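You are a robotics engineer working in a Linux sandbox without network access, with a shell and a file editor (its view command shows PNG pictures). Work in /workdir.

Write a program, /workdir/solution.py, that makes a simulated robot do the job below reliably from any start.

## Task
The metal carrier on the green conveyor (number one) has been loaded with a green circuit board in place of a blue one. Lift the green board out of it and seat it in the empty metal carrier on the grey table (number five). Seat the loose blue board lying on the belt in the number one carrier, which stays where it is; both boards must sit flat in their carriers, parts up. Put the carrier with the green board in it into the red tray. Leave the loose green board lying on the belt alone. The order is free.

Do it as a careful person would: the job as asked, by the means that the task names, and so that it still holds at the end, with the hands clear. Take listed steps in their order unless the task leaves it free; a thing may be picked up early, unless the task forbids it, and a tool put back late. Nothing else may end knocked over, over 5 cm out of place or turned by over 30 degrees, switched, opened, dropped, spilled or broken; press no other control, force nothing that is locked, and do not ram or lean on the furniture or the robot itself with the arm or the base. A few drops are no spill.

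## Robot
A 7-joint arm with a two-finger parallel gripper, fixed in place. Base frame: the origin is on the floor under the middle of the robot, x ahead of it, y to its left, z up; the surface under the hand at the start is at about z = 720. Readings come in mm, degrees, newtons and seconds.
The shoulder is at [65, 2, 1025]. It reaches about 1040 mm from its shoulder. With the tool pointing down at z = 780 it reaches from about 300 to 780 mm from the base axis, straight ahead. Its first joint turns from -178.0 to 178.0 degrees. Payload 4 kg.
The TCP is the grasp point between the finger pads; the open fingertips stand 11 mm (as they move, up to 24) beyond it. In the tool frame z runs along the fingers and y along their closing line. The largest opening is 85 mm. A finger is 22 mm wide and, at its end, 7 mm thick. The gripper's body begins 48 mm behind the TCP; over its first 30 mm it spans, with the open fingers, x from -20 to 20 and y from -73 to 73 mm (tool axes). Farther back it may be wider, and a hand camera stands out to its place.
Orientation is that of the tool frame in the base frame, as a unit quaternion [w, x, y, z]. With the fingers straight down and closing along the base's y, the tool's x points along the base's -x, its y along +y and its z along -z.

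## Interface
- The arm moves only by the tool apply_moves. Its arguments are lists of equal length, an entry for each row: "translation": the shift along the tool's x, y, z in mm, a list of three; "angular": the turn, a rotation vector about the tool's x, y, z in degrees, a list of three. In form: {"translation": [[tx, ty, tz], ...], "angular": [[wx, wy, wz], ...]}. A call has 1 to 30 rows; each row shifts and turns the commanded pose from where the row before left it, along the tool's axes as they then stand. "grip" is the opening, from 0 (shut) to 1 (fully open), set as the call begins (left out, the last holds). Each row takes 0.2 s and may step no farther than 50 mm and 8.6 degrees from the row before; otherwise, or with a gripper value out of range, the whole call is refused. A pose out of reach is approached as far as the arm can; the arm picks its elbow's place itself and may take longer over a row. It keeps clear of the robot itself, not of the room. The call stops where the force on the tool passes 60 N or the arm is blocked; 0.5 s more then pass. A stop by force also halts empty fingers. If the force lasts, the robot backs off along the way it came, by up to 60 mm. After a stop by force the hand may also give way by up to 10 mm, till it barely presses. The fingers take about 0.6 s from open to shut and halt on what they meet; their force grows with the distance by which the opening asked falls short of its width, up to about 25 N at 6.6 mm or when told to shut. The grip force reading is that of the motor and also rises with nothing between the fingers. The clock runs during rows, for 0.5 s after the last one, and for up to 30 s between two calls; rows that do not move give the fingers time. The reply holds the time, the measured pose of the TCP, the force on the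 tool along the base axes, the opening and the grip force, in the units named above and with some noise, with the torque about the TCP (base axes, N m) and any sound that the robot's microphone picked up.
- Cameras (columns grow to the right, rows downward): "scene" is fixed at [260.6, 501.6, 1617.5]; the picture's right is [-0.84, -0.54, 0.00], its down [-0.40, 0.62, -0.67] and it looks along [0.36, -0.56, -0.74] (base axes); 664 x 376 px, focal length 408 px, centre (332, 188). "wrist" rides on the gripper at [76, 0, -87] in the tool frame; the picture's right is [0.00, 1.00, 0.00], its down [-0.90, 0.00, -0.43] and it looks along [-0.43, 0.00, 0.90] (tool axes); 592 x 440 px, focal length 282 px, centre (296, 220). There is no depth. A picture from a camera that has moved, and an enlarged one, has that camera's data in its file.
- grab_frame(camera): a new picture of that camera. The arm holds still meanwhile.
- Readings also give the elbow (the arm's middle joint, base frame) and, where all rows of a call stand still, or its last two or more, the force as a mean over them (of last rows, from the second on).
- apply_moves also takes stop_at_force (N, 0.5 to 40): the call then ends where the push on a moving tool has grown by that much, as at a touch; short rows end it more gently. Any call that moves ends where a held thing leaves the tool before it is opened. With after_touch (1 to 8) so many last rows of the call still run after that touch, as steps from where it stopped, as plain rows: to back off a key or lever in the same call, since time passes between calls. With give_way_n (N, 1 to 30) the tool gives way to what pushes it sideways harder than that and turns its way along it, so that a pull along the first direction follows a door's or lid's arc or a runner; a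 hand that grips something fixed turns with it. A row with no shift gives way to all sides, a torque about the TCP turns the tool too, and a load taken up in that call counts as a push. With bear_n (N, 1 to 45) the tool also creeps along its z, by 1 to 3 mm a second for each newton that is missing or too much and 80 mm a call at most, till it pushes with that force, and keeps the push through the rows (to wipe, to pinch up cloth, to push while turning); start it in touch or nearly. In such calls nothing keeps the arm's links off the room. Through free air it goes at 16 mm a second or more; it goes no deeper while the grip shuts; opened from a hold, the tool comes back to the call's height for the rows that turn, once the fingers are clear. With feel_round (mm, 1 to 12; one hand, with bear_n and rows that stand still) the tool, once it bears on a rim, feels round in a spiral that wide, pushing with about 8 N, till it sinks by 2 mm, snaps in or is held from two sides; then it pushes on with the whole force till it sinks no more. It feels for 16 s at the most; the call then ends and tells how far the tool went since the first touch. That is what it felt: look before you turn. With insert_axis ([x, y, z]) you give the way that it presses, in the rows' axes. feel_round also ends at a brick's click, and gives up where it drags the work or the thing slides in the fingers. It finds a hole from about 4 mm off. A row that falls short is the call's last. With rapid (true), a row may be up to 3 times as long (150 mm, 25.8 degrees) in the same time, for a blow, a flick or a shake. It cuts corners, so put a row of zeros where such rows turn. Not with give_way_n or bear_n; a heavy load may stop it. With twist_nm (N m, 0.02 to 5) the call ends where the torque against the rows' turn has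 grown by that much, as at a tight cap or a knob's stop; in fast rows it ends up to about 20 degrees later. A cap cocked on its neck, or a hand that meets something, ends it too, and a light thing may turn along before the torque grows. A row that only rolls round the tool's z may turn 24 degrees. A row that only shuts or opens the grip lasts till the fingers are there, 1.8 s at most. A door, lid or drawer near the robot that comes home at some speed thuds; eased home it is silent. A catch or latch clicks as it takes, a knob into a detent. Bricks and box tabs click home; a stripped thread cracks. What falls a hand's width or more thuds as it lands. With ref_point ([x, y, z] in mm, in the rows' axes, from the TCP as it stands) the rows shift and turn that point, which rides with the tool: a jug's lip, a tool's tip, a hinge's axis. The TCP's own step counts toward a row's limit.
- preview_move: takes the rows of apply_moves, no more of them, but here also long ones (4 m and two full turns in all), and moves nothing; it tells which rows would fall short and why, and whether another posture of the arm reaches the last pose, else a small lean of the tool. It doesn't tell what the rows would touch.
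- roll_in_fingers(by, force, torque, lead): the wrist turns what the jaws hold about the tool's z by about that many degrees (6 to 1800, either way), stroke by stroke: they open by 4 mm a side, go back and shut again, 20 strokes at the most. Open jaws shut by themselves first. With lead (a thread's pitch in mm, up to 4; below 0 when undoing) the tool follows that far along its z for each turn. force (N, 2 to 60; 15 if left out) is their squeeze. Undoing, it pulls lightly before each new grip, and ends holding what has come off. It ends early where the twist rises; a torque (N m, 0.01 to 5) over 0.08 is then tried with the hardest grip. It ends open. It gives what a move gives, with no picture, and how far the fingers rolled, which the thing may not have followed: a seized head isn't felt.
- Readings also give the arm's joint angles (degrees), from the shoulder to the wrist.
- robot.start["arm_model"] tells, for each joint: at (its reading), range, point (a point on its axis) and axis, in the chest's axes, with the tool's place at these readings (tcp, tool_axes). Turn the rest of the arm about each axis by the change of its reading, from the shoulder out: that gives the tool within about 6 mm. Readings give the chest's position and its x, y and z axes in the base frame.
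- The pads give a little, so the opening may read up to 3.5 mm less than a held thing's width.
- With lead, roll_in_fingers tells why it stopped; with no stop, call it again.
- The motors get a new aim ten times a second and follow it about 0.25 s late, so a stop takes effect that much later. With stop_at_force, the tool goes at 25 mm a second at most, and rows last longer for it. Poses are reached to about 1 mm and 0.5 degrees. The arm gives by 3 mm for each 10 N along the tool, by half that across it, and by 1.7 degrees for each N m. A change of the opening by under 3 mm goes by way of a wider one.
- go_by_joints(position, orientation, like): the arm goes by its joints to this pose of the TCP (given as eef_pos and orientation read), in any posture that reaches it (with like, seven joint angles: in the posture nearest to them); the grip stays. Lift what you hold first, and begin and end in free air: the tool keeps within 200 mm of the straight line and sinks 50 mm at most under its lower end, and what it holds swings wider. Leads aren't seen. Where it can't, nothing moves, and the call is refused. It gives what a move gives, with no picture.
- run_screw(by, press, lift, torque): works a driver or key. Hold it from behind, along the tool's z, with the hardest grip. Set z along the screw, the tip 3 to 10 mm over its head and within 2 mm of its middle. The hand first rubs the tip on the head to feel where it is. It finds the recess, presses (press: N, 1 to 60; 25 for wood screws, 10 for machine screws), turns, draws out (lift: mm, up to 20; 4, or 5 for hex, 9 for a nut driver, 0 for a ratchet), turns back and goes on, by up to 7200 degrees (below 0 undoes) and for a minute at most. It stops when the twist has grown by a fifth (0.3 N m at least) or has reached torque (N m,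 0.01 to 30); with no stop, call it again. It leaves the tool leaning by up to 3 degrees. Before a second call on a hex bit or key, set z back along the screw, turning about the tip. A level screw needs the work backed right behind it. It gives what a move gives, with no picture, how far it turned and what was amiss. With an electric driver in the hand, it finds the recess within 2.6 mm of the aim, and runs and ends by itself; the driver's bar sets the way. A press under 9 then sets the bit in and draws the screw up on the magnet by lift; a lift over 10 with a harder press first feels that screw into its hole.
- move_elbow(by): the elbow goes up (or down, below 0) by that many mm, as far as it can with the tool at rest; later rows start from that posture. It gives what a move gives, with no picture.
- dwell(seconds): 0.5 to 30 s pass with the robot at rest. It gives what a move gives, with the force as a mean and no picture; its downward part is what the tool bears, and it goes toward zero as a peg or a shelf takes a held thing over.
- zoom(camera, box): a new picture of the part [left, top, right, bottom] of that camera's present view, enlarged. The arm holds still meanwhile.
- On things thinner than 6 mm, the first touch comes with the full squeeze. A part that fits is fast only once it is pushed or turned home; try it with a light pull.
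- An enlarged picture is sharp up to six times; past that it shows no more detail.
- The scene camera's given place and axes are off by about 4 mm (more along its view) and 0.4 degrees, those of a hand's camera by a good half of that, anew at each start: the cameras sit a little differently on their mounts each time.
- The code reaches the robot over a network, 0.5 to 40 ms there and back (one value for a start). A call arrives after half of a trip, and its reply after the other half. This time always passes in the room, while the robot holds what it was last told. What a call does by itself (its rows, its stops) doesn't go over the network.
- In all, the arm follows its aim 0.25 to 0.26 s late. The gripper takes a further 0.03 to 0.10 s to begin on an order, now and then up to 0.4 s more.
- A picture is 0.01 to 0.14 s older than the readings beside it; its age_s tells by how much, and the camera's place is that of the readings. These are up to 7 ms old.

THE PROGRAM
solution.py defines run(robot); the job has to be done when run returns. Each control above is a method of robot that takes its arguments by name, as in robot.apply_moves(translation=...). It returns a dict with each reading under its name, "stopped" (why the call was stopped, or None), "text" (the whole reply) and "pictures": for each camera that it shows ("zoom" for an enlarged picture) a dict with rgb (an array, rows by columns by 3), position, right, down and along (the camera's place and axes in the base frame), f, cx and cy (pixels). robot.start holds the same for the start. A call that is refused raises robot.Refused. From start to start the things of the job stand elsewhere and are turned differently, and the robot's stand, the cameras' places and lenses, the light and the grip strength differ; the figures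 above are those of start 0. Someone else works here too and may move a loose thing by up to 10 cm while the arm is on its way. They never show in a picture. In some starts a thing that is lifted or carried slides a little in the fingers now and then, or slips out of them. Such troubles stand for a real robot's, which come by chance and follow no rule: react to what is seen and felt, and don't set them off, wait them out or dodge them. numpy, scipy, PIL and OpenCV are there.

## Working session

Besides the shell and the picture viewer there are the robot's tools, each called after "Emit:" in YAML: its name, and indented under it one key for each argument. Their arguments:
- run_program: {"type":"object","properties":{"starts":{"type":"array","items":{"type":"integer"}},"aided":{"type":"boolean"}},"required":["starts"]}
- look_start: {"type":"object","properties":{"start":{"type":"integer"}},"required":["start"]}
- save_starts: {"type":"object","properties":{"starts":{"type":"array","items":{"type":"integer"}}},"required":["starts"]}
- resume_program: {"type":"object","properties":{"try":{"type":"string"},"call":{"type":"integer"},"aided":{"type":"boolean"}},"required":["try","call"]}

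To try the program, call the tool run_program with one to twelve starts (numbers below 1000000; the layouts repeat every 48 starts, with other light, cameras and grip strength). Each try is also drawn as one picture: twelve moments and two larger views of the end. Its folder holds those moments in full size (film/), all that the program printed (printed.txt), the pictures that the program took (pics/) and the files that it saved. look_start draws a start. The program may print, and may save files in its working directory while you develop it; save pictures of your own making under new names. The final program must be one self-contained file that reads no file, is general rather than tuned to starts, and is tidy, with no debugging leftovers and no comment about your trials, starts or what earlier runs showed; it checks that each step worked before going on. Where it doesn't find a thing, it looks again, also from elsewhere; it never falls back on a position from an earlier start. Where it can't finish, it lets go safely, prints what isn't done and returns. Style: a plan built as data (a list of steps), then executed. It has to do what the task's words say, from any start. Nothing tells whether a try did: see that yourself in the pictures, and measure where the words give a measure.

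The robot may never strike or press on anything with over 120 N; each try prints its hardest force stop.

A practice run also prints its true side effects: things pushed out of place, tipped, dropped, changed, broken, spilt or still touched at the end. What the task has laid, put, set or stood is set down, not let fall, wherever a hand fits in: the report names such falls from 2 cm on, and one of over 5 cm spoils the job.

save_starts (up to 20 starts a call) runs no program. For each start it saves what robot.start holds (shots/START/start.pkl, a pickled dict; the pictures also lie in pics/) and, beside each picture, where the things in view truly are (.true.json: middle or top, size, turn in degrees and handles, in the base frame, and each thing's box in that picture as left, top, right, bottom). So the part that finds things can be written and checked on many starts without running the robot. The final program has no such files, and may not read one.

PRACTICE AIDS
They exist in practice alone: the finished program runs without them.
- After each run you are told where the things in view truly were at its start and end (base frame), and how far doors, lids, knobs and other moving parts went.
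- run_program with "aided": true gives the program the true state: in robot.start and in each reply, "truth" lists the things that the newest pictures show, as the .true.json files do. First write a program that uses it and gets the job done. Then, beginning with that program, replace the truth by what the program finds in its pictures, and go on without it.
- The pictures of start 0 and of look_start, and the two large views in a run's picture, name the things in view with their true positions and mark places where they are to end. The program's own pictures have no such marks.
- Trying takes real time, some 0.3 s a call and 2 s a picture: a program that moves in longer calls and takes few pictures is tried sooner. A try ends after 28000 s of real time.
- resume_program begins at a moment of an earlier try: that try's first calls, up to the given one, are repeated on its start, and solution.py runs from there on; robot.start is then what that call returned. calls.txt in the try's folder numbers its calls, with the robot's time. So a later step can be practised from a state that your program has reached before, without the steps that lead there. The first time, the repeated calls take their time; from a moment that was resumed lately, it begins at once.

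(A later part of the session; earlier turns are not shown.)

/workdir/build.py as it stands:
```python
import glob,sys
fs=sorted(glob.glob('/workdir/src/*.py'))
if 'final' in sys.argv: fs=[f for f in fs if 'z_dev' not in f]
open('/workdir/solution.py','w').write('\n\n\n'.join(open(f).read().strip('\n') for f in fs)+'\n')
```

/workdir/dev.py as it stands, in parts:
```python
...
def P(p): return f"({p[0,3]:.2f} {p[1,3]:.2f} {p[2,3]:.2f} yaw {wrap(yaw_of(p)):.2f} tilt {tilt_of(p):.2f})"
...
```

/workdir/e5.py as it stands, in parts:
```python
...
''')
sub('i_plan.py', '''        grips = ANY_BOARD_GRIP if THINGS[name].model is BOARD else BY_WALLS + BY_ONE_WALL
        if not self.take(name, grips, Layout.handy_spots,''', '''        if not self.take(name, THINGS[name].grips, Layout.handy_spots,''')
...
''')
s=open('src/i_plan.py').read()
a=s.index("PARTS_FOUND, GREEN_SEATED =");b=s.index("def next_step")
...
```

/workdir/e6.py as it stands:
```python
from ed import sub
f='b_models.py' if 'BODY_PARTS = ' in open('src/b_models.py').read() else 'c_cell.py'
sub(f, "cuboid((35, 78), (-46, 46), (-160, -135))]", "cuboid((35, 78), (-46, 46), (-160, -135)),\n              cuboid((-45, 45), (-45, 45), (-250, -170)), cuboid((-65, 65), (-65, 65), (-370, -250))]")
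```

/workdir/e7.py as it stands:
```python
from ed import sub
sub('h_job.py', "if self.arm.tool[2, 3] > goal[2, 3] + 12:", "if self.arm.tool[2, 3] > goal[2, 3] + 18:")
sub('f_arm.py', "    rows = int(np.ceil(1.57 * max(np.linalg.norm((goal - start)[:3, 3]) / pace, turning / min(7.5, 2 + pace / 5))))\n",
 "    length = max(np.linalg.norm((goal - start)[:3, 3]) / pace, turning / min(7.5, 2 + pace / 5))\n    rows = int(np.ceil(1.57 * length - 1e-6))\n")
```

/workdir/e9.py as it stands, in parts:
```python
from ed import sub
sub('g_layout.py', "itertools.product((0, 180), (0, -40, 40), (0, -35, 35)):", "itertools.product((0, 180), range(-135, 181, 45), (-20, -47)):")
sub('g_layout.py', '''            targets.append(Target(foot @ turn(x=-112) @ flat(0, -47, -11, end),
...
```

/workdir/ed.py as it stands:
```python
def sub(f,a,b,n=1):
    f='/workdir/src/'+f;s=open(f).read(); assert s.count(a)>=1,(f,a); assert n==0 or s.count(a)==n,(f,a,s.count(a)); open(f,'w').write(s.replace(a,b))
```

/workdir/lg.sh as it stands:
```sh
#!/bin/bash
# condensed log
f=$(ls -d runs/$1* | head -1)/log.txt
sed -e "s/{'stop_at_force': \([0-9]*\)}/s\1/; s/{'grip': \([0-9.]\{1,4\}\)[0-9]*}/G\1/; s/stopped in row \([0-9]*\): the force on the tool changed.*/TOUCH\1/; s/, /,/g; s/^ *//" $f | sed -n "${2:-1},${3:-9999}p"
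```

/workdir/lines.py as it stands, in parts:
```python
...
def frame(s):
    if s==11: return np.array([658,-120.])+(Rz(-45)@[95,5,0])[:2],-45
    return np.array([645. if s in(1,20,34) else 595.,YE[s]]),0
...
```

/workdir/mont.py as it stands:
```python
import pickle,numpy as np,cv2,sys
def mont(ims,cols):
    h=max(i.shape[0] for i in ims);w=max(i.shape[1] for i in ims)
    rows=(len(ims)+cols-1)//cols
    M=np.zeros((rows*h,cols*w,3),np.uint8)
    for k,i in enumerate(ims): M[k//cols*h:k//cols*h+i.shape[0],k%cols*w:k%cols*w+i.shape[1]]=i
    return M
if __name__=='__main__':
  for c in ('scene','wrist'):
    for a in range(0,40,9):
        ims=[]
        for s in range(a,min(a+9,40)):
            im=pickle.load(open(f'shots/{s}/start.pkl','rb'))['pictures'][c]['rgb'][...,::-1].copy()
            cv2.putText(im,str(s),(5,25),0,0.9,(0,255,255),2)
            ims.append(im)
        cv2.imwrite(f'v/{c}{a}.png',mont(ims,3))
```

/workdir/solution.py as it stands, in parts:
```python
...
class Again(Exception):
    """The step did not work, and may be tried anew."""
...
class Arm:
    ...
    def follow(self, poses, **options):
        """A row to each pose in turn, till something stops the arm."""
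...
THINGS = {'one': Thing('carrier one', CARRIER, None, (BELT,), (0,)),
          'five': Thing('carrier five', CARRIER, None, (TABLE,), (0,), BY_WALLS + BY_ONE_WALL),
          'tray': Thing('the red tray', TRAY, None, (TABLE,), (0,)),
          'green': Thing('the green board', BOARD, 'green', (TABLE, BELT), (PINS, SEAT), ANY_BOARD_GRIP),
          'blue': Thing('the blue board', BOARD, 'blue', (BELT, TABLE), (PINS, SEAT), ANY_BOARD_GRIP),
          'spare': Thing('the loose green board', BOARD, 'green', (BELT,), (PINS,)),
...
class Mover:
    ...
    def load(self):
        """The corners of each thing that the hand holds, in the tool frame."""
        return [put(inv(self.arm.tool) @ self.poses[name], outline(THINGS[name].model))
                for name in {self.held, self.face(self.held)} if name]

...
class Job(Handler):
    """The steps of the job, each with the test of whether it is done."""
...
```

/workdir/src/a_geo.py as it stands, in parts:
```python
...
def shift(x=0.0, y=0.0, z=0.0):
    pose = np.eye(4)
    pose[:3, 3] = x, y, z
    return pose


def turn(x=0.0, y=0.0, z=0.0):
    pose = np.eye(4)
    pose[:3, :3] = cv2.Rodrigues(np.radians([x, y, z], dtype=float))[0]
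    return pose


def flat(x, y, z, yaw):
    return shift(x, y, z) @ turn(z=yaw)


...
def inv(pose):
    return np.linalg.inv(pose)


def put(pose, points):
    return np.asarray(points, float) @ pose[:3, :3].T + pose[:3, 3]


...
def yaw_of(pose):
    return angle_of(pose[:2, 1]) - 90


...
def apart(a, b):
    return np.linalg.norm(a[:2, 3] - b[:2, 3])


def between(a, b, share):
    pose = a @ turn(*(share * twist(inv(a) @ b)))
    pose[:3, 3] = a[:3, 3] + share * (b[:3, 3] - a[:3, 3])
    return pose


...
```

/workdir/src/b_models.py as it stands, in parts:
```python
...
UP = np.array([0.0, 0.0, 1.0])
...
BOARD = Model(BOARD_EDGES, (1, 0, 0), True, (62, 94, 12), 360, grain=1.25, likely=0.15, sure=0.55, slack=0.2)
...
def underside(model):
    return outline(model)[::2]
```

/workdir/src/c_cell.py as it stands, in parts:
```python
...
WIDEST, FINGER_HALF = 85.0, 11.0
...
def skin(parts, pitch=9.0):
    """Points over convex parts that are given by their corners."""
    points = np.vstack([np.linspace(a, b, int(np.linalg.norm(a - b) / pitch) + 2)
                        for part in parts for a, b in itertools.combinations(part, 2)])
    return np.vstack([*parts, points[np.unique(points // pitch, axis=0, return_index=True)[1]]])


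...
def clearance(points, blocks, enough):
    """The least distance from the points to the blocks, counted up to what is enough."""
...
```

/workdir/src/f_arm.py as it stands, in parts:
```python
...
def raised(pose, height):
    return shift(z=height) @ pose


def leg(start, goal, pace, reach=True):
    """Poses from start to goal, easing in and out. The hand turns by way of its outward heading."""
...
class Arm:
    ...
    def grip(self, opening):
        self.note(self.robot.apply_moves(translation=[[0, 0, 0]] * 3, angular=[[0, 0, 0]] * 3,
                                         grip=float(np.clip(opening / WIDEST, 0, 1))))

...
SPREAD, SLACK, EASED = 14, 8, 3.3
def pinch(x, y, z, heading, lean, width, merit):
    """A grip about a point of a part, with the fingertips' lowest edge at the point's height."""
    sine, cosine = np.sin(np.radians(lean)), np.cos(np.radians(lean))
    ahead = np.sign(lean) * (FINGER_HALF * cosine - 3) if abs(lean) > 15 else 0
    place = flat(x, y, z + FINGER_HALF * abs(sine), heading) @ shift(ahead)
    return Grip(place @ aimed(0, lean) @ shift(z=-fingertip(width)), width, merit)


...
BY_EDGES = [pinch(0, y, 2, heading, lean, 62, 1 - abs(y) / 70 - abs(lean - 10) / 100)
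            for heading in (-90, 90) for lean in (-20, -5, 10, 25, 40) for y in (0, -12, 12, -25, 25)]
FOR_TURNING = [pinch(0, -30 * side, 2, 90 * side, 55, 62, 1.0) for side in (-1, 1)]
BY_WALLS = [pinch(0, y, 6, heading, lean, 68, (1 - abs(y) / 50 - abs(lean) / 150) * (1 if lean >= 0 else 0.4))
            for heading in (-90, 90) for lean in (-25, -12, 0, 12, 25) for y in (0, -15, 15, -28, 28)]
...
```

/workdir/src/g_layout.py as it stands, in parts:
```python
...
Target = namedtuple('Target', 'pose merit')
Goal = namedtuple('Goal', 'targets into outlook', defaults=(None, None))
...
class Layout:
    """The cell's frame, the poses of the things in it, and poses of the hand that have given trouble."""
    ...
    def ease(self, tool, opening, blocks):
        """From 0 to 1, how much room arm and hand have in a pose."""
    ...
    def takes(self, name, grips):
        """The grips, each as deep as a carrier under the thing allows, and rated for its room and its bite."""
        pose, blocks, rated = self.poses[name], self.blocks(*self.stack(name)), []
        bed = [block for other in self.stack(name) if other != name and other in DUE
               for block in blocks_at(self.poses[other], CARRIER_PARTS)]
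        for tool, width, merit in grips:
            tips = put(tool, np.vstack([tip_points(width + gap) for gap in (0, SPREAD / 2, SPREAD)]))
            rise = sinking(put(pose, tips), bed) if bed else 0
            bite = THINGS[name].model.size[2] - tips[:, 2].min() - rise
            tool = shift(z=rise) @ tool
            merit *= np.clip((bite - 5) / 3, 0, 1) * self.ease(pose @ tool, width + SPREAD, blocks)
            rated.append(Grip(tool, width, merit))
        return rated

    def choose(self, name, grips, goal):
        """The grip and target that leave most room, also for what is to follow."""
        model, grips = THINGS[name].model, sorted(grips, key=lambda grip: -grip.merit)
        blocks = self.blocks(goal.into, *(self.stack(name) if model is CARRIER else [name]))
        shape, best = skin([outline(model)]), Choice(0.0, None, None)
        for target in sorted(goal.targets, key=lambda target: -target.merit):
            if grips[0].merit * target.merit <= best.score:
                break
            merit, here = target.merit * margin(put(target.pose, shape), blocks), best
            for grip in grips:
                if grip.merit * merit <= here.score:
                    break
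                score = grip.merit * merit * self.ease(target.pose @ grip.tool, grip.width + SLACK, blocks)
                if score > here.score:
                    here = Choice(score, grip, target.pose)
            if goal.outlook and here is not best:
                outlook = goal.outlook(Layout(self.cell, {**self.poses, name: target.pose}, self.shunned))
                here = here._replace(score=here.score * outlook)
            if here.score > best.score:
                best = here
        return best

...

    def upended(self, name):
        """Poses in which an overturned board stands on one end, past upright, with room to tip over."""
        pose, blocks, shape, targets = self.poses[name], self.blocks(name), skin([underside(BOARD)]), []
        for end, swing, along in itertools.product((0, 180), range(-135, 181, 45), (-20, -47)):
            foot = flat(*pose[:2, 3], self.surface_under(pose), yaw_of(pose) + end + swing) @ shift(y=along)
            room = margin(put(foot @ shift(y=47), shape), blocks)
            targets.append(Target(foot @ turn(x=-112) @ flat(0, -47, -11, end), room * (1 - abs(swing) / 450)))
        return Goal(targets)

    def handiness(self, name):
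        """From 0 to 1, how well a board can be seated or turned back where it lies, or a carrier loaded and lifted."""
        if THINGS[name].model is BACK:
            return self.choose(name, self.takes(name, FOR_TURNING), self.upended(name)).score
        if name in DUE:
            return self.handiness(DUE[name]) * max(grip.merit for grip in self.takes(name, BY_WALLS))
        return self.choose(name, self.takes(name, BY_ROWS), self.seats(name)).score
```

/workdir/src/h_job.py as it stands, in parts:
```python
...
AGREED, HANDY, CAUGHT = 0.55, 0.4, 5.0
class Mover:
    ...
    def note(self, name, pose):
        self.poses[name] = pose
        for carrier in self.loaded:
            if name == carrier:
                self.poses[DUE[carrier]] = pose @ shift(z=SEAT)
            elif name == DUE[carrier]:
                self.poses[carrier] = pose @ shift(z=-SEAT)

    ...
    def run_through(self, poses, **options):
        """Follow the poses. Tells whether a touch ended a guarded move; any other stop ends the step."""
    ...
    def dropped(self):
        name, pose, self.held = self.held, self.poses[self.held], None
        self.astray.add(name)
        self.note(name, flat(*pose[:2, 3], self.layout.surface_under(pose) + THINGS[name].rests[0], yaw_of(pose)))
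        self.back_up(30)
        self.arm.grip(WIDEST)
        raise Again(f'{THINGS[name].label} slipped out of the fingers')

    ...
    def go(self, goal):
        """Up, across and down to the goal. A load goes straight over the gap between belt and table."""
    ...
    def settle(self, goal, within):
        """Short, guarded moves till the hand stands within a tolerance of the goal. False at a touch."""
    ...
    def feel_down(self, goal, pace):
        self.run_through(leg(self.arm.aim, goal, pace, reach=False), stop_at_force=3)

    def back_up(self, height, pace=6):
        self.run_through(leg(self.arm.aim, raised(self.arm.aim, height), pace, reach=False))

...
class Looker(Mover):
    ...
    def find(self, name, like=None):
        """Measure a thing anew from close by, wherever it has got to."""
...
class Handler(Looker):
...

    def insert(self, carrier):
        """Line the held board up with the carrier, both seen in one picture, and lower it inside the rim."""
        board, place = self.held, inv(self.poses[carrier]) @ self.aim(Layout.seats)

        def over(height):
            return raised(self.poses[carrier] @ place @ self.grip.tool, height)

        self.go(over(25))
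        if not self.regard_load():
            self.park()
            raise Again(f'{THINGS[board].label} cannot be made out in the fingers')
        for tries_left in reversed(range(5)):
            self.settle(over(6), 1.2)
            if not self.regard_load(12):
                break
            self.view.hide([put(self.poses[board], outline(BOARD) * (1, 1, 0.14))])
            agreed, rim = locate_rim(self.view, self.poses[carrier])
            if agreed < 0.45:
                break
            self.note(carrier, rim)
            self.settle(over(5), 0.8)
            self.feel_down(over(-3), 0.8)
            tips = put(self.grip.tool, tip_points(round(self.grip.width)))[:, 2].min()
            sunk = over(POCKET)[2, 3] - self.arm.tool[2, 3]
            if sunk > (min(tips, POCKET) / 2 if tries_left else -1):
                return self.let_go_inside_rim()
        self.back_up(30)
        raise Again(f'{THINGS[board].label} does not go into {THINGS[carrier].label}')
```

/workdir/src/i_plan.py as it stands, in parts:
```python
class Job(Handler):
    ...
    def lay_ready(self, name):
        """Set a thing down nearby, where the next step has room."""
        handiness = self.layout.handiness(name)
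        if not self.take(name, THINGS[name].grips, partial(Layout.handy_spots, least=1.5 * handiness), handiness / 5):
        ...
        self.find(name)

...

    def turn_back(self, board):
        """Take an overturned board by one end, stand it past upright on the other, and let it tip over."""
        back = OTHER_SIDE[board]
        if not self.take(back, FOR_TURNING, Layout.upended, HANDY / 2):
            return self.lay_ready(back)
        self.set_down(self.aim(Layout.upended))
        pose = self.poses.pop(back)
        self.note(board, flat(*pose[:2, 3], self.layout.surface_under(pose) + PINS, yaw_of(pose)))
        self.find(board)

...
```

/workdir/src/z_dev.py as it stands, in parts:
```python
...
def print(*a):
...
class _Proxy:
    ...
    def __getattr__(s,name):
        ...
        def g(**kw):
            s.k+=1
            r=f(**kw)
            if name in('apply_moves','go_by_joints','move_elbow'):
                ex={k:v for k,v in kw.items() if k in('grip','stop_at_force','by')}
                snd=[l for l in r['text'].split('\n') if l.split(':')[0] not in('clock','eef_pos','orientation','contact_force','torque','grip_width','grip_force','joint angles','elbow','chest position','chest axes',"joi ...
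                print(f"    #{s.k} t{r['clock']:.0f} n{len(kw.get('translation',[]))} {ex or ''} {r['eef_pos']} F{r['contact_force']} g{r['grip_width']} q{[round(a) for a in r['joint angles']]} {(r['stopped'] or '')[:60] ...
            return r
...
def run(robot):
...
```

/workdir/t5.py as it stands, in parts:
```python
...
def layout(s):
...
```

```bash
cd /workdir && cp -r src src_bak_027 && python3 - <<'E'
from ed import sub
sub('g_layout.py','''            tool = shift(z=rise) @ tool
            merit *= np.clip((bite - 5) / 3, 0, 1) * self.ease(pose @ tool, width + SPREAD, blocks)
''','''            closes = clearance(put(pose @ shift(z=rise), tips), blocks, 1) > 0
            tool = shift(z=rise) @ tool
            merit *= closes * np.clip((bite - 5) / 3, 0, 1) * self.ease(pose @ tool, width + SPREAD, blocks)
''')
sub('g_layout.py','''    def choose(self, name, grips, goal):''','''    def best_take(self, name, grips):
        return max(grip.merit for grip in self.takes(name, grips))

    def presses(self, name):
        """Ways to press on an overturned board with shut fingers, rated for their room."""
        pose, blocks = self.poses[name], self.blocks(name)
        return [grip._replace(merit=grip.merit * self.ease(pose @ grip.tool, 0, blocks)) for grip in ON_BACK]

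    def choose(self, name, grips, goal):''')
sub('g_layout.py','''    def upended(self, name):''','''    def slides(self, name):
        """Poses to which an overturned board can be slid, rated by the room that there is to take it."""
        pose, blocks, targets = self.poses[name], self.blocks(name), []
        shape = skin([underside(BOARD) * 0.9 + 9 * UP], 3)
        for angle in yaw_of(pose) + np.arange(0, 360, 45):
            way = (shift(*put(turn(z=angle), (length, 0, 0))) @ pose for length in range(5, 80, 10))
            free = itertools.takewhile(lambda spot: clearance(put(spot, shape), blocks, 1) > 0, way)
            targets += [Target(spot, 1 - apart(spot, pose) / 250) for spot in free]
        return Goal(targets, outlook=lambda layout: layout.best_take(name, BY_EDGES))

    def upended(self, name):''')
sub('g_layout.py','''max(grip.merit for grip in self.takes(name, BY_WALLS))''','''self.best_take(name, BY_WALLS)''')
sub('f_arm.py' if False else 'c_cell.py','''FOR_TURNING =''','''ON_BACK = [pinch(0, y, 11, heading, lean, 0, 1 - abs(y) / 40 - lean / 100)
           for heading in range(0, 360, 45) for lean in (0, 15, 30) for y in (0, -20, 20)]
FOR_TURNING =''') if 'FOR_TURNING =' in open('src/c_cell.py').read() else sub('f_arm.py','''FOR_TURNING =''','''ON_BACK = [pinch(0, y, 11, heading, lean, 0, 1 - abs(y) / 40 - lean / 100)
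           for heading in range(0, 360, 45) for lean in (0, 15, 30) for y in (0, -20, 20)]
FOR_TURNING =''')
sub('h_job.py','''    def insert(self, carrier):''','''    def slide(self, name):
        """Draw a hemmed-in, overturned board into the open under shut fingers. False if that gains no room."""
        room = self.layout.best_take(name, BY_EDGES)
        if room > HANDY:
            return False
        choice = self.layout.choose(name, self.layout.presses(name), self.layout.slides(name))
        if choice.score <= 1.5 * room:
            return False
        press, way = self.poses[name] @ choice.grip.tool, choice.target @ inv(self.poses[name])
        self.arm.grip(0)
        self.go(raised(press, 35))
        if self.settle(raised(press, 8), 2):
            self.feel_down(raised(press, -5), 1.5)
            self.run_through(leg(self.arm.aim, way @ self.arm.aim, 4, reach=False), bear_n=4)
            self.note(name, choice.target)
        else:
            self.layout.shunned.append(press)
        self.back_up(35)
        self.arm.grip(WIDEST)
        self.find(name)
        return True

    def insert(self, carrier):''')
sub('i_plan.py' if 'def turn_back' in open('src/i_plan.py').read() else 'h_job.py','''            return self.lay_ready(back)
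''','''            return self.slide(back) or self.lay_ready(back)
''')
E
python3 build.py; grep -n "def turn_back" src/*.py; cat dev.py | head -30; grep -n "" runs/027_start71/calls.txt | sed -n 48,54p
```

```text
src/i_plan.py:95:    def turn_back(self, board):
import glob,pickle,time,json,os
def build(skip=()):
    return ''.join(open(f).read() for f in sorted(glob.glob('/workdir/src/[a-y]_*.py')) if os.path.basename(f)[0] not in skip)
exec(build())
from mont import mont
def load(f): return pickle.load(open(f,'rb'))
def overlay(view,model,pose,k=2,col=(255,0,255),im=None,crop=False):
    if im is None:
        im=cv2.resize(view.rgb,None,fx=k,fy=k,interpolation=cv2.INTER_CUBIC)
        m=cv2.resize(view.free,None,fx=k,fy=k)<.5; im[m]=im[m]//2+np.uint8([0,0,60])
    uv=(view.project(put(pose,view.facing(model,pose)[:,:3]))+.5)*k-.5
    for u in uv: cv2.circle(im,(int(u[0]*16),int(u[1]*16)),10,col,-1,cv2.LINE_AA,4)
    if crop:
        a=np.maximum(uv.min(0)-30,0).astype(int);b=(uv.max(0)+30).astype(int); im=im[a[1]:b[1],a[0]:b[0]]
    return im
def save(f,im): cv2.imwrite(f,im[...,::-1])
def P(p): return f"({p[0,3]:.2f} {p[1,3]:.2f} {p[2,3]:.2f} yaw {wrap(yaw_of(p)):.2f} tilt {tilt_of(p):.2f})"
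MOD={'back':BACK,'board':BOARD,'carrier':CARRIER,'rim':RIM,'tray':TRAY}
def rv(f):
    d=load(f);v=View.__new__(View);v.rgb=d['rgb'];v.given=d['given'];v.pose=d['pose'];v.f=d['f'];v.centre=d['centre'];v.free=np.float32(d['free']);return v,d
48:48 97.1 s zoom
49:49 98.7 s move_elbow
50:50 100.4 s apply_moves
51:51 100.5 s zoom
52:52 108.3 s apply_moves
53:53 110.0 s apply_moves
54:54 110.1 s zoom
```

```bash
cd /workdir && cat > t17.py <<'E'
from dev import *
import lines
o,a=lines.frame(71%48);print(o,a)
L=Layout(flat(*o,0,a),dict(one=flat(853,-149,850,-90),five=flat(487,118,720,-136),tray=flat(513,-129,720,-92),blue=flat(817,-5,851,4),spare=flat(832,-476,851,-82)))
n='green back';L.poses[n]=flat(508.6,-85.4,724,86.6)
t=time.time();print(L.best_take(n,BY_EDGES),time.time()-t)
t=time.time();c=L.choose(n,L.presses(n),L.slides(n));print(c.score,P(c.target),P(L.poses[n]@c.grip.tool),time.time()-t)
L.poses[n]=c.target;print(L.best_take(n,BY_EDGES),L.handiness(n))
E
python3 t17.py; ls /tmp/after.txt; (python3 t3.py $(seq 0 9) > /tmp/a0.txt & python3 t3.py $(seq 10 19) > /tmp/a1.txt & python3 t3.py $(seq 20 29) > /tmp/a2.txt & python3 t3.py $(seq 30 39) > /tmp/a3.txt; wait); cat /tmp/a[0-3].txt > /tmp/after2.txt; diff <(sed 's/ [0-9.]*s$//' /tmp/after.txt | sort -n) <(sed 's/ [0-9.]*s$//' /tmp/after2.txt)
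```

```text
[595. 385.] 0
0.0 0.24692392349243164
/tmp/after.txtTraceback (most recent call last):
  File "/workdir/t17.py", line 7, in <module>
    t=time.time();c=L.choose(n,L.presses(n),L.slides(n));print(c.score,P(c.target),P(L.poses[n]@c.grip.tool),time.time()-t)
                                                                       ~^^^^^^^^^^
  File "/workdir/dev.py", line 17, in P
    def P(p): return f"({p[0,3]:.2f} {p[1,3]:.2f} {p[2,3]:.2f} yaw {wrap(yaw_of(p)):.2f} tilt {tilt_of(p):.2f})"
                         ~^^^^^
TypeError: 'NoneType' object is not subscriptable
```

```bash
cd /workdir && cat > t17b.py <<'E'
exec(open('t17.py').read().split('t=time')[0])
g=L.slides(n);print([(P(t.pose),round(t.merit,2)) for t in g.targets][:30])
print(sorted([round(x.merit,2) for x in L.presses(n)])[::-1])
print(P(inv(L.poses['tray'])@L.poses[n]))
E
python3 t17b.py
```

```text
[595. 385.] 0
[('(505.28 -81.66 724.00 yaw 86.60 tilt 0.00)', np.float64(0.98)), ('(503.61 -85.10 724.00 yaw 86.60 tilt 0.00)', np.float64(0.98)), ('(504.86 -88.72 724.00 yaw 86.60 tilt 0.00)', np.float64(0.98)), ('(508.30 -90.39 724.00 yaw 86.60 tilt 0.00)', np.float64(0.98)), ('(507.71 -100.37 724.00 yaw 86.60 tilt 0.00)', np.float64(0.94)), ('(507.12 -110.36 724.00 yaw 86.60 tilt 0.00)', np.float64(0.9)), ('(506.52 -120.34 724.00 yaw 86.60 tilt 0.00)', np.float64(0.86)), ('(505.93 -130.32 724.00 yaw 86.60 tilt 0.00)', np.float64(0.82)), ('(505.34 -140.30 724.00 yaw 86.60 tilt 0.00)', np.float64(0.78)), ('(504.75 -150.29 724.00 yaw 86.60 tilt 0.00)', np.float64(0.74)), ('(504.15 -160.27 724.00 yaw 86.60 tilt 0.00)', np.float64(0.7)), ('(511.92 -89.14 724.00 yaw 86.60 tilt 0.00)', np.float64(0.98)), ('(518.56 -96.62 724.00 yaw 86.60 tilt 0.00)', np.float64(0.94)), ('(525.20 -104.09 724.00 yaw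 86.60 tilt 0.00)', np.float64(0.9)), ('(513.59 -85.70 724.00 yaw 86.60 tilt 0.00)', np.float64(0.98)), ('(523.57 -86.29 724.00 yaw 86.60 tilt 0.00)', np.float64(0.94)), ('(512.34 -82.08 724.00 yaw 86.60 tilt 0.00)', np.float64(0.98))]
[np.float64(1.0), np.float64(1.0), np.float64(1.0), np.float64(1.0), np.float64(1.0), np.float64(0.85), np.float64(0.85), np.float64(0.85), np.float64(0.85), np.float64(0.7), np.float64(0.62), np.float64(0.59), np.float64(0.5), np.float64(0.5), np.float64(0.5), np.float64(0.5), np.float64(0.5), np.float64(0.5), np.float64(0.5), np.float64(0.5), np.float64(0.49), np.float64(0.35), np.float64(0.35), np.float64(0.35), np.float64(0.35), np.float64(0.35), np.float64(0.34), np.float64(0.34), np.float64(0.31), np.float64(0.3), np.float64(0.26), np.float64(0.23), np.float64(0.2), np.float64(0.18), np.float64(0.17), np.float64(0.16), np.float64(0.15), np.float64(0.14), np.float64(0.06), np.float64(0.05), np.float64(0.03), np.float64(0.01), 0.0, 0.0, np.float64(0.0), 0.0, 0.0, 0.0, 0.0, 0.0, 0.0, 0.0, 0.0, 0.0, 0.0, 0.0, 0.0, 0.0, 0.0, 0.0, 0.0, 0.0, 0.0, 0.0, 0.0, 0.0, 0.0, 0.0, 0.0, 0.0, 0.0, 0.0]
(-43.42 -5.92 4.00 yaw 178.60 tilt 0.00)
```

```bash
cd /workdir && python3 - <<'E'
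from ed import sub
s=open('src/g_layout.py').read()
a=s.index('    def slides(');b=s.index('    def upended(')
s=s[:a]+'''    def slides(self, name):
        """Poses to which an overturned board can be slid, rated by the room that there is to take it."""
        pose, blocks, shape = self.poses[name], self.blocks(name), skin([underside(BOARD) * 0.9 + 9 * UP], 3)
        spots = [shift(*put(turn(z=yaw_of(pose)), (x, y, 0))) @ pose
                 for x, y in itertools.product((0, -7, 7, -15, 15, -30, 30, -45, 45, -60, 60), repeat=2)]
        return Goal([Target(spot, 1 - apart(spot, pose) / 200) for spot in spots
                     if clearance(put(between(pose, spot, 0.5), shape), blocks, 1) > 0],
                    outlook=lambda layout: layout.best_take(name, BY_EDGES))

'''+s[b:]
open('src/g_layout.py','w').write(s)
E
python3 t17.py
```

```text
[595. 385.] 0
0.0 0.2710697650909424
0.4711411263945666 (512.92 -130.74 724.00 yaw 86.60 tilt 0.00) (508.60 -85.40 759.78 yaw 86.60 tilt 0.00) 1.563753604888916
0.9782531948882303 0.0
```

```bash
cd /workdir && cat > mkres.py <<'E'
import pickle,subprocess,sys
import numpy as np
subprocess.run(['python3','build.py'])
st=pickle.load(open('shots/23/start.pkl','rb'))
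am={k:np.asarray(v).tolist() for k,v in st['arm_model'].items()}
d=pickle.load(open('runs/027_start71/L24.pkl','rb'));m=(np.linalg.inv(d['given'])@d['pose']).tolist()
open('solution.py','a').write(f'''
_init=Job.__init__
def _i2(s,robot):
    robot.start=dict(robot.start)
    robot.start.setdefault('arm_model',{am!r})
    robot.start['pictures']=robot.grab_frame(camera='wrist')['pictures']
    _init(s,robot)
    s.layout.cell=flat(595,385,0,0);s.mount=np.array({m!r});s.calibrated=True
    s.poses.update(one=flat(853,-149,850,-90),five=flat(487,118,720,-136),tray=flat(513,-129,720,-92),blue=flat(817,-5,851,4),spare=flat(832,-476,851,-82))
    s.poses['green back']=flat(508.6,-85.4,724,86.6)
    s.astray.add('green back')
Job.__init__=_i2
''')
print('ok')
E
sed -i "s/if k in('grip','stop_at_force','by')/if k in('grip','stop_at_force','by','bear_n')/" src/z_dev.py; python3 mkres.py
```

```text
ok
```

Emit:
resume_program:
  try: "027_start71"
  call: 50

```text
start 71: the program ran to its end; ended at 470 s after 191 calls; force stops 0; side effects: none; picture: runs/028_start71/film.png
truly, at the start (base frame, mm): circuit board middle [853.0, -149.0, 878.0], turned -90.0 degrees; seat of the number five carrier top [487.0, 118.0, 743.0], turned -136.0 degrees; circuit board middle [817.0, -5.0, 857.0], turned 4.0 degrees; seat of the number one carrier top [853.0, -149.0, 873.0], turned -90.0 degrees; number five board carrier middle [487.0, 118.0, 733.0], turned -136.0 degrees; reject tray top [513.0, -129.0, 723.0], turned -92.0 degrees
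truly, at the end (base frame, mm): circuit board middle [515.0, -129.0, 752.0], turned 168.0 degrees; seat of the number five carrier top [515.0, -129.0, 747.0], turned -13.0 degrees; circuit board middle [853.0, -147.0, 878.0], turned 90.0 degrees; seat of the number one carrier top [852.0, -146.0, 873.0], turned -90.0 degrees; number five board carrier middle [515.0, -129.0, 737.0], turned -13.0 degrees; reject tray top [513.0, -130.0, 723.0], turned -92.0 degrees; number one board carrier middle [852.0, -146.0, 863.0], turned -90.0 degrees; right near clamp jaw middle [739.0, -165.0, 870.0], slid to 0.3 (shut 0.0, open 60.0); right cylinder cable middle [682.0, -141.0, 851.0]; right switch lead middle [674.0, -183.0, 853.0]; right far clamp jaw middle [938.0, -322.0, 870.0], slid to 0.0 (shut 0.0, open 55.0); right amplifier lead middle [686.0, -7.0, 814.0]; right second amplifier lead middle [692.0, -334.0, 822.0]; circuit board middle [832.0, -476.0, 857.0], turned -82.0 degrees; reject tray middle [513.0, -130.0, 737.0], turned -92.0 degrees
truly, parts that move: right near clamp jaw slides from 0 (shut) to 60 (open) mm: 0.3 at the start, 0.3 to 0.3 on the way, 0.3 at the end; right far clamp jaw slides from 0 (shut) to 55 (open) mm: 0 at the start, 0 to 0 on the way, 0 at the end; red emergency stop slides from 0 (shut) to 8 (open) mm: 0 at the start, 0 to 0 on the way, 0 at the end
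  did not work: the overturned green board slipped out of the fingers
  did not work: the overturned green board has moved
  did not work: the green board slipped out of the fingers
```

```bash
cd /workdir && ./lg.sh 028_start71 1 110 | cut -c1-160
```

```text
find what has slipped
#2 t102 n2  [518.4,-89.1,811.0] F[-0.9,0.9,0.3] g84.8 q[27,42,56,129,-100,35,93]  
L1 back q0.95 (508.6 -85.5 724.6 y86.6 t0.8) from (508.6 -85.4 724.0 y86.6 t0.0) s3.1
have the green board parts up
#4 t105 n3 G0.0 [518.4,-89.1,811.0] F[1.3,-0.7,0.2] g0.1 q[27,42,56,129,-100,35,94]  
#5 t110 n20  [508.2,-85.5,794.9] F[0.3,-0.4,-0.2] g0.1 q[30,60,72,105,-63,67,-29]  
#6 t112 n9 s5 [508.9,-86.2,768.0] F[-0.1,-0.1,-0.5] g0.1 q[29,62,70,106,-66,65,-27]  
#7 t115 n14 s3 [508.4,-86.8,759.6] F[-0.2,0.1,1.6] g0.1 q[28,63,69,106,-67,64,-26] TOUCH10
#8 t119 n18 {'bear_n': 4} [513.9,-131.9,759.5] F[-0.6,1.3,4.5] g0.1 q[22,63,68,103,-66,65,-23]  
#9 t121 n10  [513.4,-132.9,793.4] F[0.6,0.9,-0.5] g0.1 q[23,60,70,102,-62,67,-25]  
#10 t123 n3 G1.0 [513.1,-132.5,793.3] F[0.2,-0.1,-0.3] g85.4 q[23,60,70,102,-62,67,-25]  
#11 t125 n8  [513.1,-99.8,858.7] F[-0.3,0.6,-0.7] g85.4 q[48,67,87,103,-50,64,-46]  
L2 back q0.97 (513.8 -129.9 724.3 y86.4 t0.6) from (512.8 -130.8 724.0 y86.6 t0.0) s4.4
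have the green board parts up
PICK green back w62 m1.00 at (513.8 -129.9 724.0 y86.4 t0.0) tips 2.0 tool (510.6 -129.7 746.4 y176.4 t10.0)
#13 t134 n3 G1.0 [513.1,-99.8,858.7] F[0.2,-0.2,0.1] g85.4 q[48,67,87,103,-50,64,-46]  
#14 t139 n21  [506.5,-130.7,814.7] F[-0.2,-0.1,0.4] g85.4 q[15,42,50,113,-57,42,66]  
L3 back q0.96 (513.8 -130.4 724.6 y86.5 t0.3) from (513.8 -129.9 724.0 y86.4 t0.0) s3.3
#16 t140 n3 G0.89 [506.5,-130.7,814.6] F[-0.5,-0.2,-1.0] g75.9 q[15,42,50,113,-57,42,66]  
#17 t142 n3  [510.0,-128.7,781.8] F[0.4,-0.9,0.9] g75.9 q[13,45,47,113,-62,39,70]  
#18 t144 n7 s5 [510.8,-131.0,759.3] F[-0.1,-1.3,0.1] g75.9 q[11,48,44,114,-66,37,73]  
#19 t145 n5 s5 [511.1,-130.4,746.2] F[0.8,0.3,0.0] g75.9 q[10,49,42,114,-68,35,75]  
#20 t147 n3 G0.0 [511.0,-130.1,746.2] F[0.6,0.1,-0.9] g62.2 q[10,49,42,114,-68,35,75]  
#21 t148 n7  [511.1,-129.9,756.7] F[0.0,-1.3,-0.9] g62.2 q[11,48,43,114,-66,36,73]  
#22 t160 n13  [491.6,-315.3,785.6] F[1.3,-0.4,-0.9] g0.1 q[-13,51,46,98,-58,50,85] stopped in row 13: the held thing left the tool; the command 
#23 t162 n8  [492.3,-315.5,816.3] F[0.2,0.5,-0.1] g0.1 q[-12,48,48,96,-54,53,82]  
#24 t163 n3 G1.0 [492.4,-315.5,815.6] F[0.2,-0.2,-0.1] g85.1 q[-12,48,48,96,-54,53,82]  
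did not work: the overturned green board slipped out of the fingers
find what has slipped
#25 t165 n5  [465.1,-316.4,806.1] F[0.9,-0.5,-0.3] g85.1 q[-28,41,32,113,-76,40,115]  
L4 back q0.33 (492.2 -304.0 720.8 y87.6 t1.1) from (494.3 -315.3 720.0 y90.2 t0.0) s3.2
#27 t167 n5  [465.0,-316.6,885.9] F[-0.1,-0.7,0.5] g85.1 q[-23,32,38,109,-61,46,99]  
sweep 62 720.0 ['0.68(492.3 -295.2 720.0 y90.0 t0.0)','0.38(487.3 -100.2 720.0 y0.0 t0.0)','0.32(474.8 -342.7 720.0 y0.0 t0.0)']
sweep 62 735.0 ['0.63(493.9 -297.7 735.0 y90.0 t0.0)','0.37(488.9 -112.7 735.0 y0.0 t0.0)','0.31(476.4 -345.2 735.0 y0.0 t0.0)']
sweep 62 750.0 ['0.49(497.9 -297.7 750.0 y90.0 t0.0)','0.36(490.4 -127.7 750.0 y0.0 t0.0)','0.31(485.4 -242.7 750.0 y0.0 t0.0)']
L5 back q0.90 (492.3 -295.7 720.4 y87.6 t1.2) from (492.3 -295.2 720.0 y90.0 t0.0) s3.3
#30 t169 n5  [462.5,-297.1,806.7] F[0.3,0.4,-0.7] g85.1 q[-27,39,30,116,-78,38,116]  
L6 back q0.87 (492.7 -295.6 720.4 y87.6 t1.2) from (492.3 -295.7 720.4 y87.6 t1.2) s3.2
have the green board parts up
PICK green back w62 m0.56 at (492.7 -295.6 720.4 y87.6 t1.2) tips 2.0 tool (450.2 -293.9 741.3 y177.6 t56.2)
#32 t170 n3 G1.0 [462.8,-297.1,807.0] F[1.0,0.5,-0.3] g85.1 q[-27,39,30,116,-78,38,116]  
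#33 t173 n0 {'by': -98.90780346151814} [463.2,-296.7,805.9] F[0.1,0.4,0.2] g85.1 q[-6,56,68,116,-90,68,120]  
#34 t175 n8  [439.8,-319.4,780.7] F[0.0,0.4,0.3] g85.1 q[-33,67,49,129,-118,97,162]  
L7 back q0.44 (490.7 -295.7 719.9 y87.9 t5.9) from (492.7 -295.6 720.4 y87.6 t1.2) s3.4
#36 t177 n5  [444.0,-325.3,860.9] F[0.1,-0.1,0.4] g85.1 q[-30,55,57,129,-109,93,153]  
sweep 62 720.0 ['0.58(493.1 -295.1 720.0 y-90.0 t0.0)','0.32(553.1 -102.6 720.0 y0.0 t0.0)','0.25(475.6 -342.6 720.0 y-5.3 t0.0)']
sweep 62 735.0 ['0.61(486.2 -297.0 735.0 y90.0 t0.0)','0.33(543.7 -117.0 735.0 y0.0 t0.0)','0.24(471.2 -352.0 735.0 y0.0 t0.0)']
sweep 62 750.0 ['0.44(484.4 -298.9 750.0 y-90.0 t0.0)','0.28(531.9 -131.4 750.0 y0.0 t0.0)','0.27(594.4 -381.4 750.0 y0.0 t0.0)']
L8 back q0.48 (491.1 -295.8 722.1 y87.1 t3.4) from (486.2 -297.0 735.0 y90.0 t0.0) s3.0
L9 back q0.84 (492.4 -295.5 720.9 y-92.5 t0.5) from (493.1 -295.1 720.0 y-90.0 t0.0) s3.2
#40 t180 n6  [369.2,-340.3,793.5] F[-0.1,0.1,-0.6] g85.1 q[-44,68,54,129,-107,103,168]  
L10 back q0.94 (493.1 -295.6 719.9 y-92.5 t0.8) from (492.5 -295.4 720.0 y-92.4 t0.0) s3.7
did not work: the overturned green board has moved
have the green board parts up
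PICK green back w62 m0.56 at (492.8 -295.5 720.0 y-92.3 t0.0) tips 2.0 tool (450.8 -293.8 741.8 y177.7 t55.0)
#42 t181 n3 G1.0 [369.5,-340.2,793.8] F[-0.5,0.5,-0.2] g85.1 q[-44,68,54,129,-107,103,168]  
#43 t182 n2  [371.9,-340.8,795.6] F[-0.3,0.7,-0.2] g85.1 q[-43,67,54,129,-107,102,167]  
L11 back q0.92 (493.0 -295.8 720.1 y-92.5 t0.8) from (492.8 -295.5 720.0 y-92.3 t0.0) s3.7
#45 t183 n3 G0.89 [372.3,-341.3,795.9] F[0.3,0.3,-0.3] g75.9 q[-42,67,54,129,-107,102,166]  
#46 t186 n7  [451.6,-293.4,777.2] F[-0.1,-0.1,-0.3] g75.9 q[-30,67,48,132,-121,95,162]  
#47 t187 n7 s5 [450.6,-294.3,755.3] F[-0.5,-0.2,-0.2] g75.9 q[-31,70,46,130,-123,96,164]  
#48 t189 n5 s5 [450.7,-294.1,742.1] F[-0.6,-0.4,-0.1] g75.9 q[-31,72,45,130,-124,97,165]  
#49 t190 n3 G0.0 [450.4,-294.0,742.1] F[-0.3,0.4,0.2] g62.2 q[-31,72,45,130,-124,97,165]  
#50 t192 n7  [450.6,-294.7,752.2] F[-0.2,0.0,-1.5] g62.2 q[-31,71,46,130,-123,97,164]  
#51 t201 n30  [490.0,-273.8,862.8] F[-0.2,1.0,-0.5] g62.2 q[36,76,86,102,-42,48,128]  
#52 t203 n8  [494.2,-272.8,843.0] F[-0.2,-0.1,0.0] g62.2 q[42,84,83,108,-44,35,128]  
L12 back q0.31 (484.4 -306.6 806.7 y176.3 t65.4) from (492.5 -309.3 812.1 y177.2 t67.7) s3.5
L13 back q0.24 (499.1 -319.7 807.1 y176.9 t68.3) from (492.4 -312.8 816.8 y177.2 t60.7) s3.2
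L14 back q0.23 (483.7 -298.8 811.0 y174.9 t67.3) from (492.7 -305.3 807.9 y177.2 t74.7) s3.7
L15 back q0.24 (500.3 -308.7 815.0 y172.1 t49.3) from (492.2 -315.7 821.8 y177.3 t53.7) s3.5
L16 back q0.19 (482.1 -284.7 814.7 y177.3 t62.8) from (492.9 -300.7 804.2 y177.2 t81.7) s4.1
L17 back q0.31 (484.4 -306.7 806.7 y176.4 t65.4) from (492.5 -309.3 806.1 y177.2 t67.7) s3.5
L18 back q0.25 (500.7 -313.3 799.7 y173.3 t57.9) from (492.4 -312.8 810.8 y177.2 t60.7) s3.3
L19 back q0.22 (483.3 -295.8 811.3 y176.2 t65.2) from (492.7 -305.3 801.9 y177.2 t74.7) s3.8
L20 back q0.22 (500.2 -309.1 815.0 y172.1 t49.4) from (492.2 -315.7 815.8 y177.3 t53.7) s3.5
L21 back q0.23 (481.2 -288.5 801.1 y168.5 t74.1) from (492.9 -300.7 798.2 y177.2 t81.7) s3.9
INHAND False [0. 0. 0.] [ 0. -0. -0.]
#54 t204 n2 s5 [494.9,-272.0,838.4] F[1.0,-0.5,-1.4] g62.2 q[42,84,83,108,-45,35,128]  
#55 t207 n10 s5 [494.4,-272.6,808.8] F[-0.4,0.2,-0.6] g62.2 q[41,87,80,108,-47,32,127]  
#56 t209 n19 s3 [494.2,-272.3,805.5] F[-0.9,-0.2,0.3] g62.2 q[42,87,79,108,-47,32,127] TOUCH8
#57 t210 n3 G0.82 [493.5,-272.8,805.8] F[-0.1,0.3,0.8] g71.1 q[41,86,79,108,-47,32,127]  
#58 t213 n10  [494.5,-273.0,840.8] F[0.4,0.3,-0.5] g71.1 q[41,83,82,109,-44,33,128]  
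#59 t217 n0 {'by': 189.96672119570167} [494.5,-273.1,840.9] F[1.3,-0.1,0.6] g71.1 q[25,56,42,108,46,33,48]  
#60 t222 n19  [492.9,-339.9,995.4] F[0.0,0.0,-1.2] g71.1 q[-50,51,-7,43,-13,104,131]  
L22 board q0.47 (494.3 -294.0 722.3 y175.9 t4.8) from (492.7 -308.7 721.0 y177.7 t0.0) s3.3
#62 t224 n5  [490.1,-339.1,1076.1] F[-0.2,-0.1,0.0] g71.1 q[-55,54,-35,26,5,118,120]  
sweep 62 721.0 ['0.26(495.0 -293.4 721.0 y-2.7 t0.0)','0.16(467.5 -217.2 721.0 y0.0 t0.0)','0.15(485.0 -58.4 721.0 y87.3 t0.0)']
sweep 62 743.0 ['0.18(472.2 -251.1 743.0 y-180.0 t0.0)','0.16(471.0 -314.8 743.0 y0.0 t0.0)','0.15(529.7 -73.6 743.0 y87.3 t0.0)']
L23 board q0.83 (494.3 -294.0 720.8 y-4.0 t0.1) from (495.0 -293.4 721.0 y-2.7 t0.0) s3.3
#65 t233 n5  [495.2,-323.6,995.2] F[0.3,0.5,0.2] g71.1 q[-58,52,-35,46,5,101,120]  
L24 board q0.83 (494.5 -294.0 721.1 y-4.0 t0.1) from (494.3 -294.0 721.0 y-4.0 t0.0) s3.3
seat the green board in carrier five
PICK green w54 m1.00 at (494.5 -294.0 721.0 y-4.0 t0.0) tips 1.5 tool (495.1 -292.3 745.8 y86.0 t25.0)
#67 t236 n3 G1.0 [495.2,-323.6,995.3] F[-0.3,0.1,0.3] g84.8 q[-58,52,-35,46,5,101,120]  
#68 t238 n0 {'by': 19.14324886698728} [495.5,-323.3,995.0] F[0.0,-0.7,-0.3] g84.8 q[-53,50,-17,46,-8,101,127]  
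#69 t240 n0 {'by': 5.025700529052301} [495.5,-323.3,994.8] F[1.1,-0.6,-0.1] g84.8 q[-53,50,-17,46,-7,101,127]  
#70 t246 n30  [495.3,-271.0,829.2] F[-0.6,0.4,-0.1] g84.8 q[13,44,52,112,-41,23,-12]  
#71 t248 n10  [495.2,-262.4,804.7] F[-1.0,0.8,-0.8] g84.8 q[20,57,63,104,-42,38,-38]  
L25 board q0.83 (493.8 -293.6 721.2 y-4.0 t0.2) from (494.5 -294.0 721.0 y-4.0 t0.0) s3.2
#73 t250 n3 G0.8 [495.2,-262.4,804.8] F[0.2,-0.7,-0.8] g68.0 q[20,57,63,104,-42,38,-38]  
#74 t252 n4  [493.7,-290.1,780.6] F[-0.6,-0.7,0.0] g68.0 q[15,59,59,103,-44,35,-36]  
#75 t253 n7 s5 [494.2,-292.9,759.8] F[0.2,0.3,0.2] g68.0 q[13,61,57,103,-46,33,-35]  
#76 t255 n5 s5 [494.0,-291.9,745.7] F[-0.2,0.4,-0.6] g68.0 q[13,62,55,103,-47,31,-34]  
#77 t256 n3 G0.0 [494.2,-291.9,746.0] F[0.6,-0.6,1.2] g53.7 q[13,62,55,103,-47,31,-34]  
#78 t258 n7  [495.3,-292.4,756.5] F[-0.7,0.6,-0.3] g53.7 q[14,61,57,103,-47,33,-34]  
#79 t264 n29  [510.1,200.5,806.6] F[-1.4,1.6,-0.4] g0.1 q[76,57,63,102,-37,43,-53] stopped in row 25: the held thing left the tool; the command 
#80 t266 n8  [510.3,198.4,836.1] F[0.3,-0.3,-0.3] g0.1 q[76,55,65,102,-34,46,-53]  
#81 t268 n3 G1.0 [510.3,198.5,836.1] F[-0.1,0.5,0.2] g85.3 q[77,55,65,102,-34,46,-53]  
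did not work: the green board slipped out of the fingers
find what has slipped
```

View /workdir/runs/028_start71/film.png

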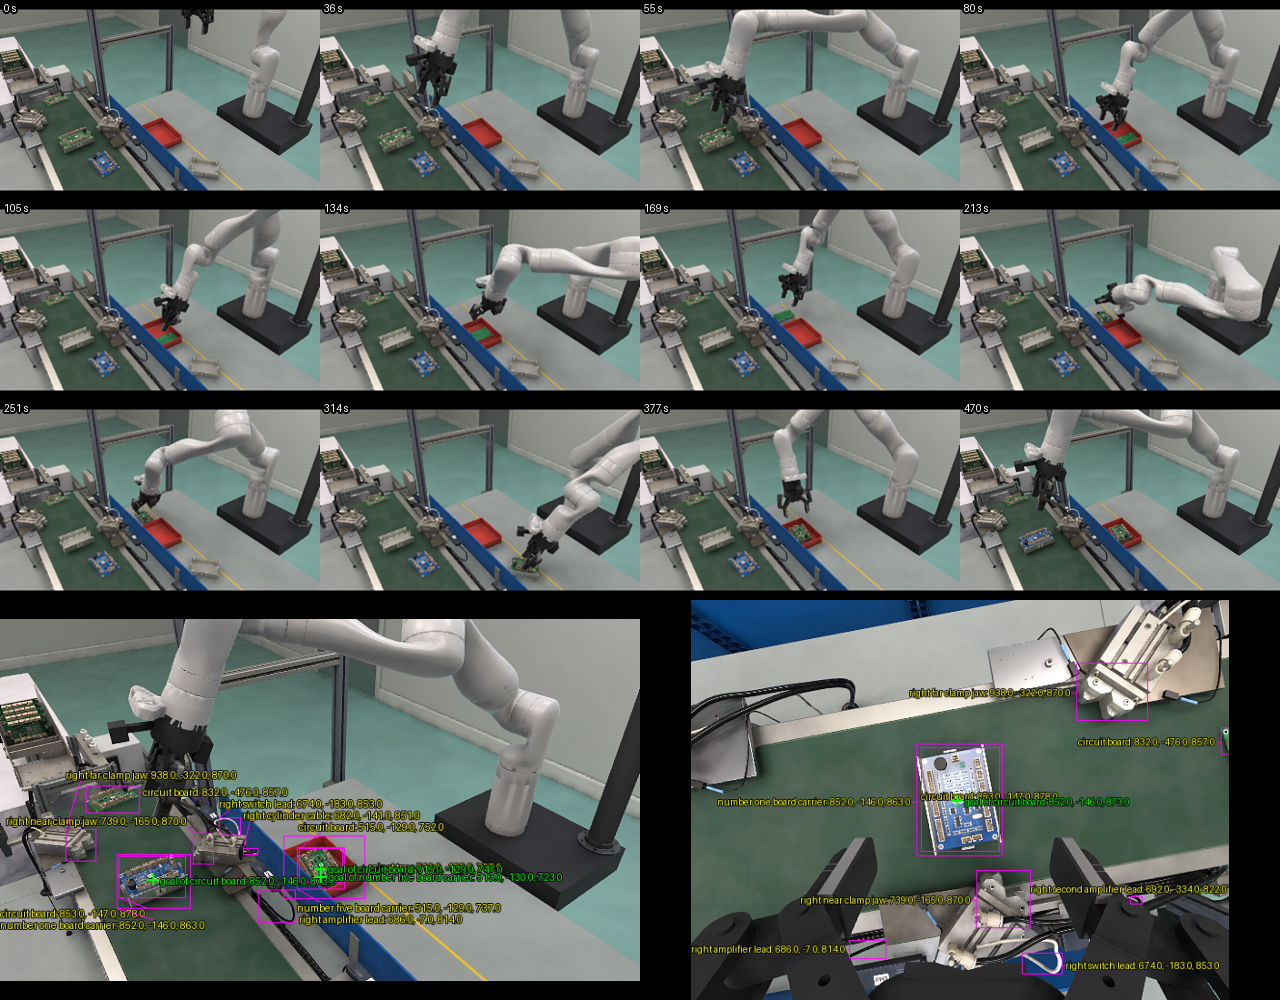

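```bash
cd /workdir && python3 - <<'E'
from ed import sub
sub('h_job.py','''        self.back_up(30)
        self.arm.grip(WIDEST)
        raise Again(f'{THINGS[name].label} slipped''','''        self.arm.follow(leg(self.arm.aim, raised(self.arm.aim, 30), 6, reach=False))
        self.arm.grip(WIDEST)
        raise Again(f'{THINGS[name].label} slipped''')
E
python3 build.py; tail -3 solution.py
```

```text
def run(robot):
    global _log
    _log=open('log.txt','w',buffering=1);t=_tm.process_time();_run(_Proxy(robot));print('cpu',round(_tm.process_time()-t))
```

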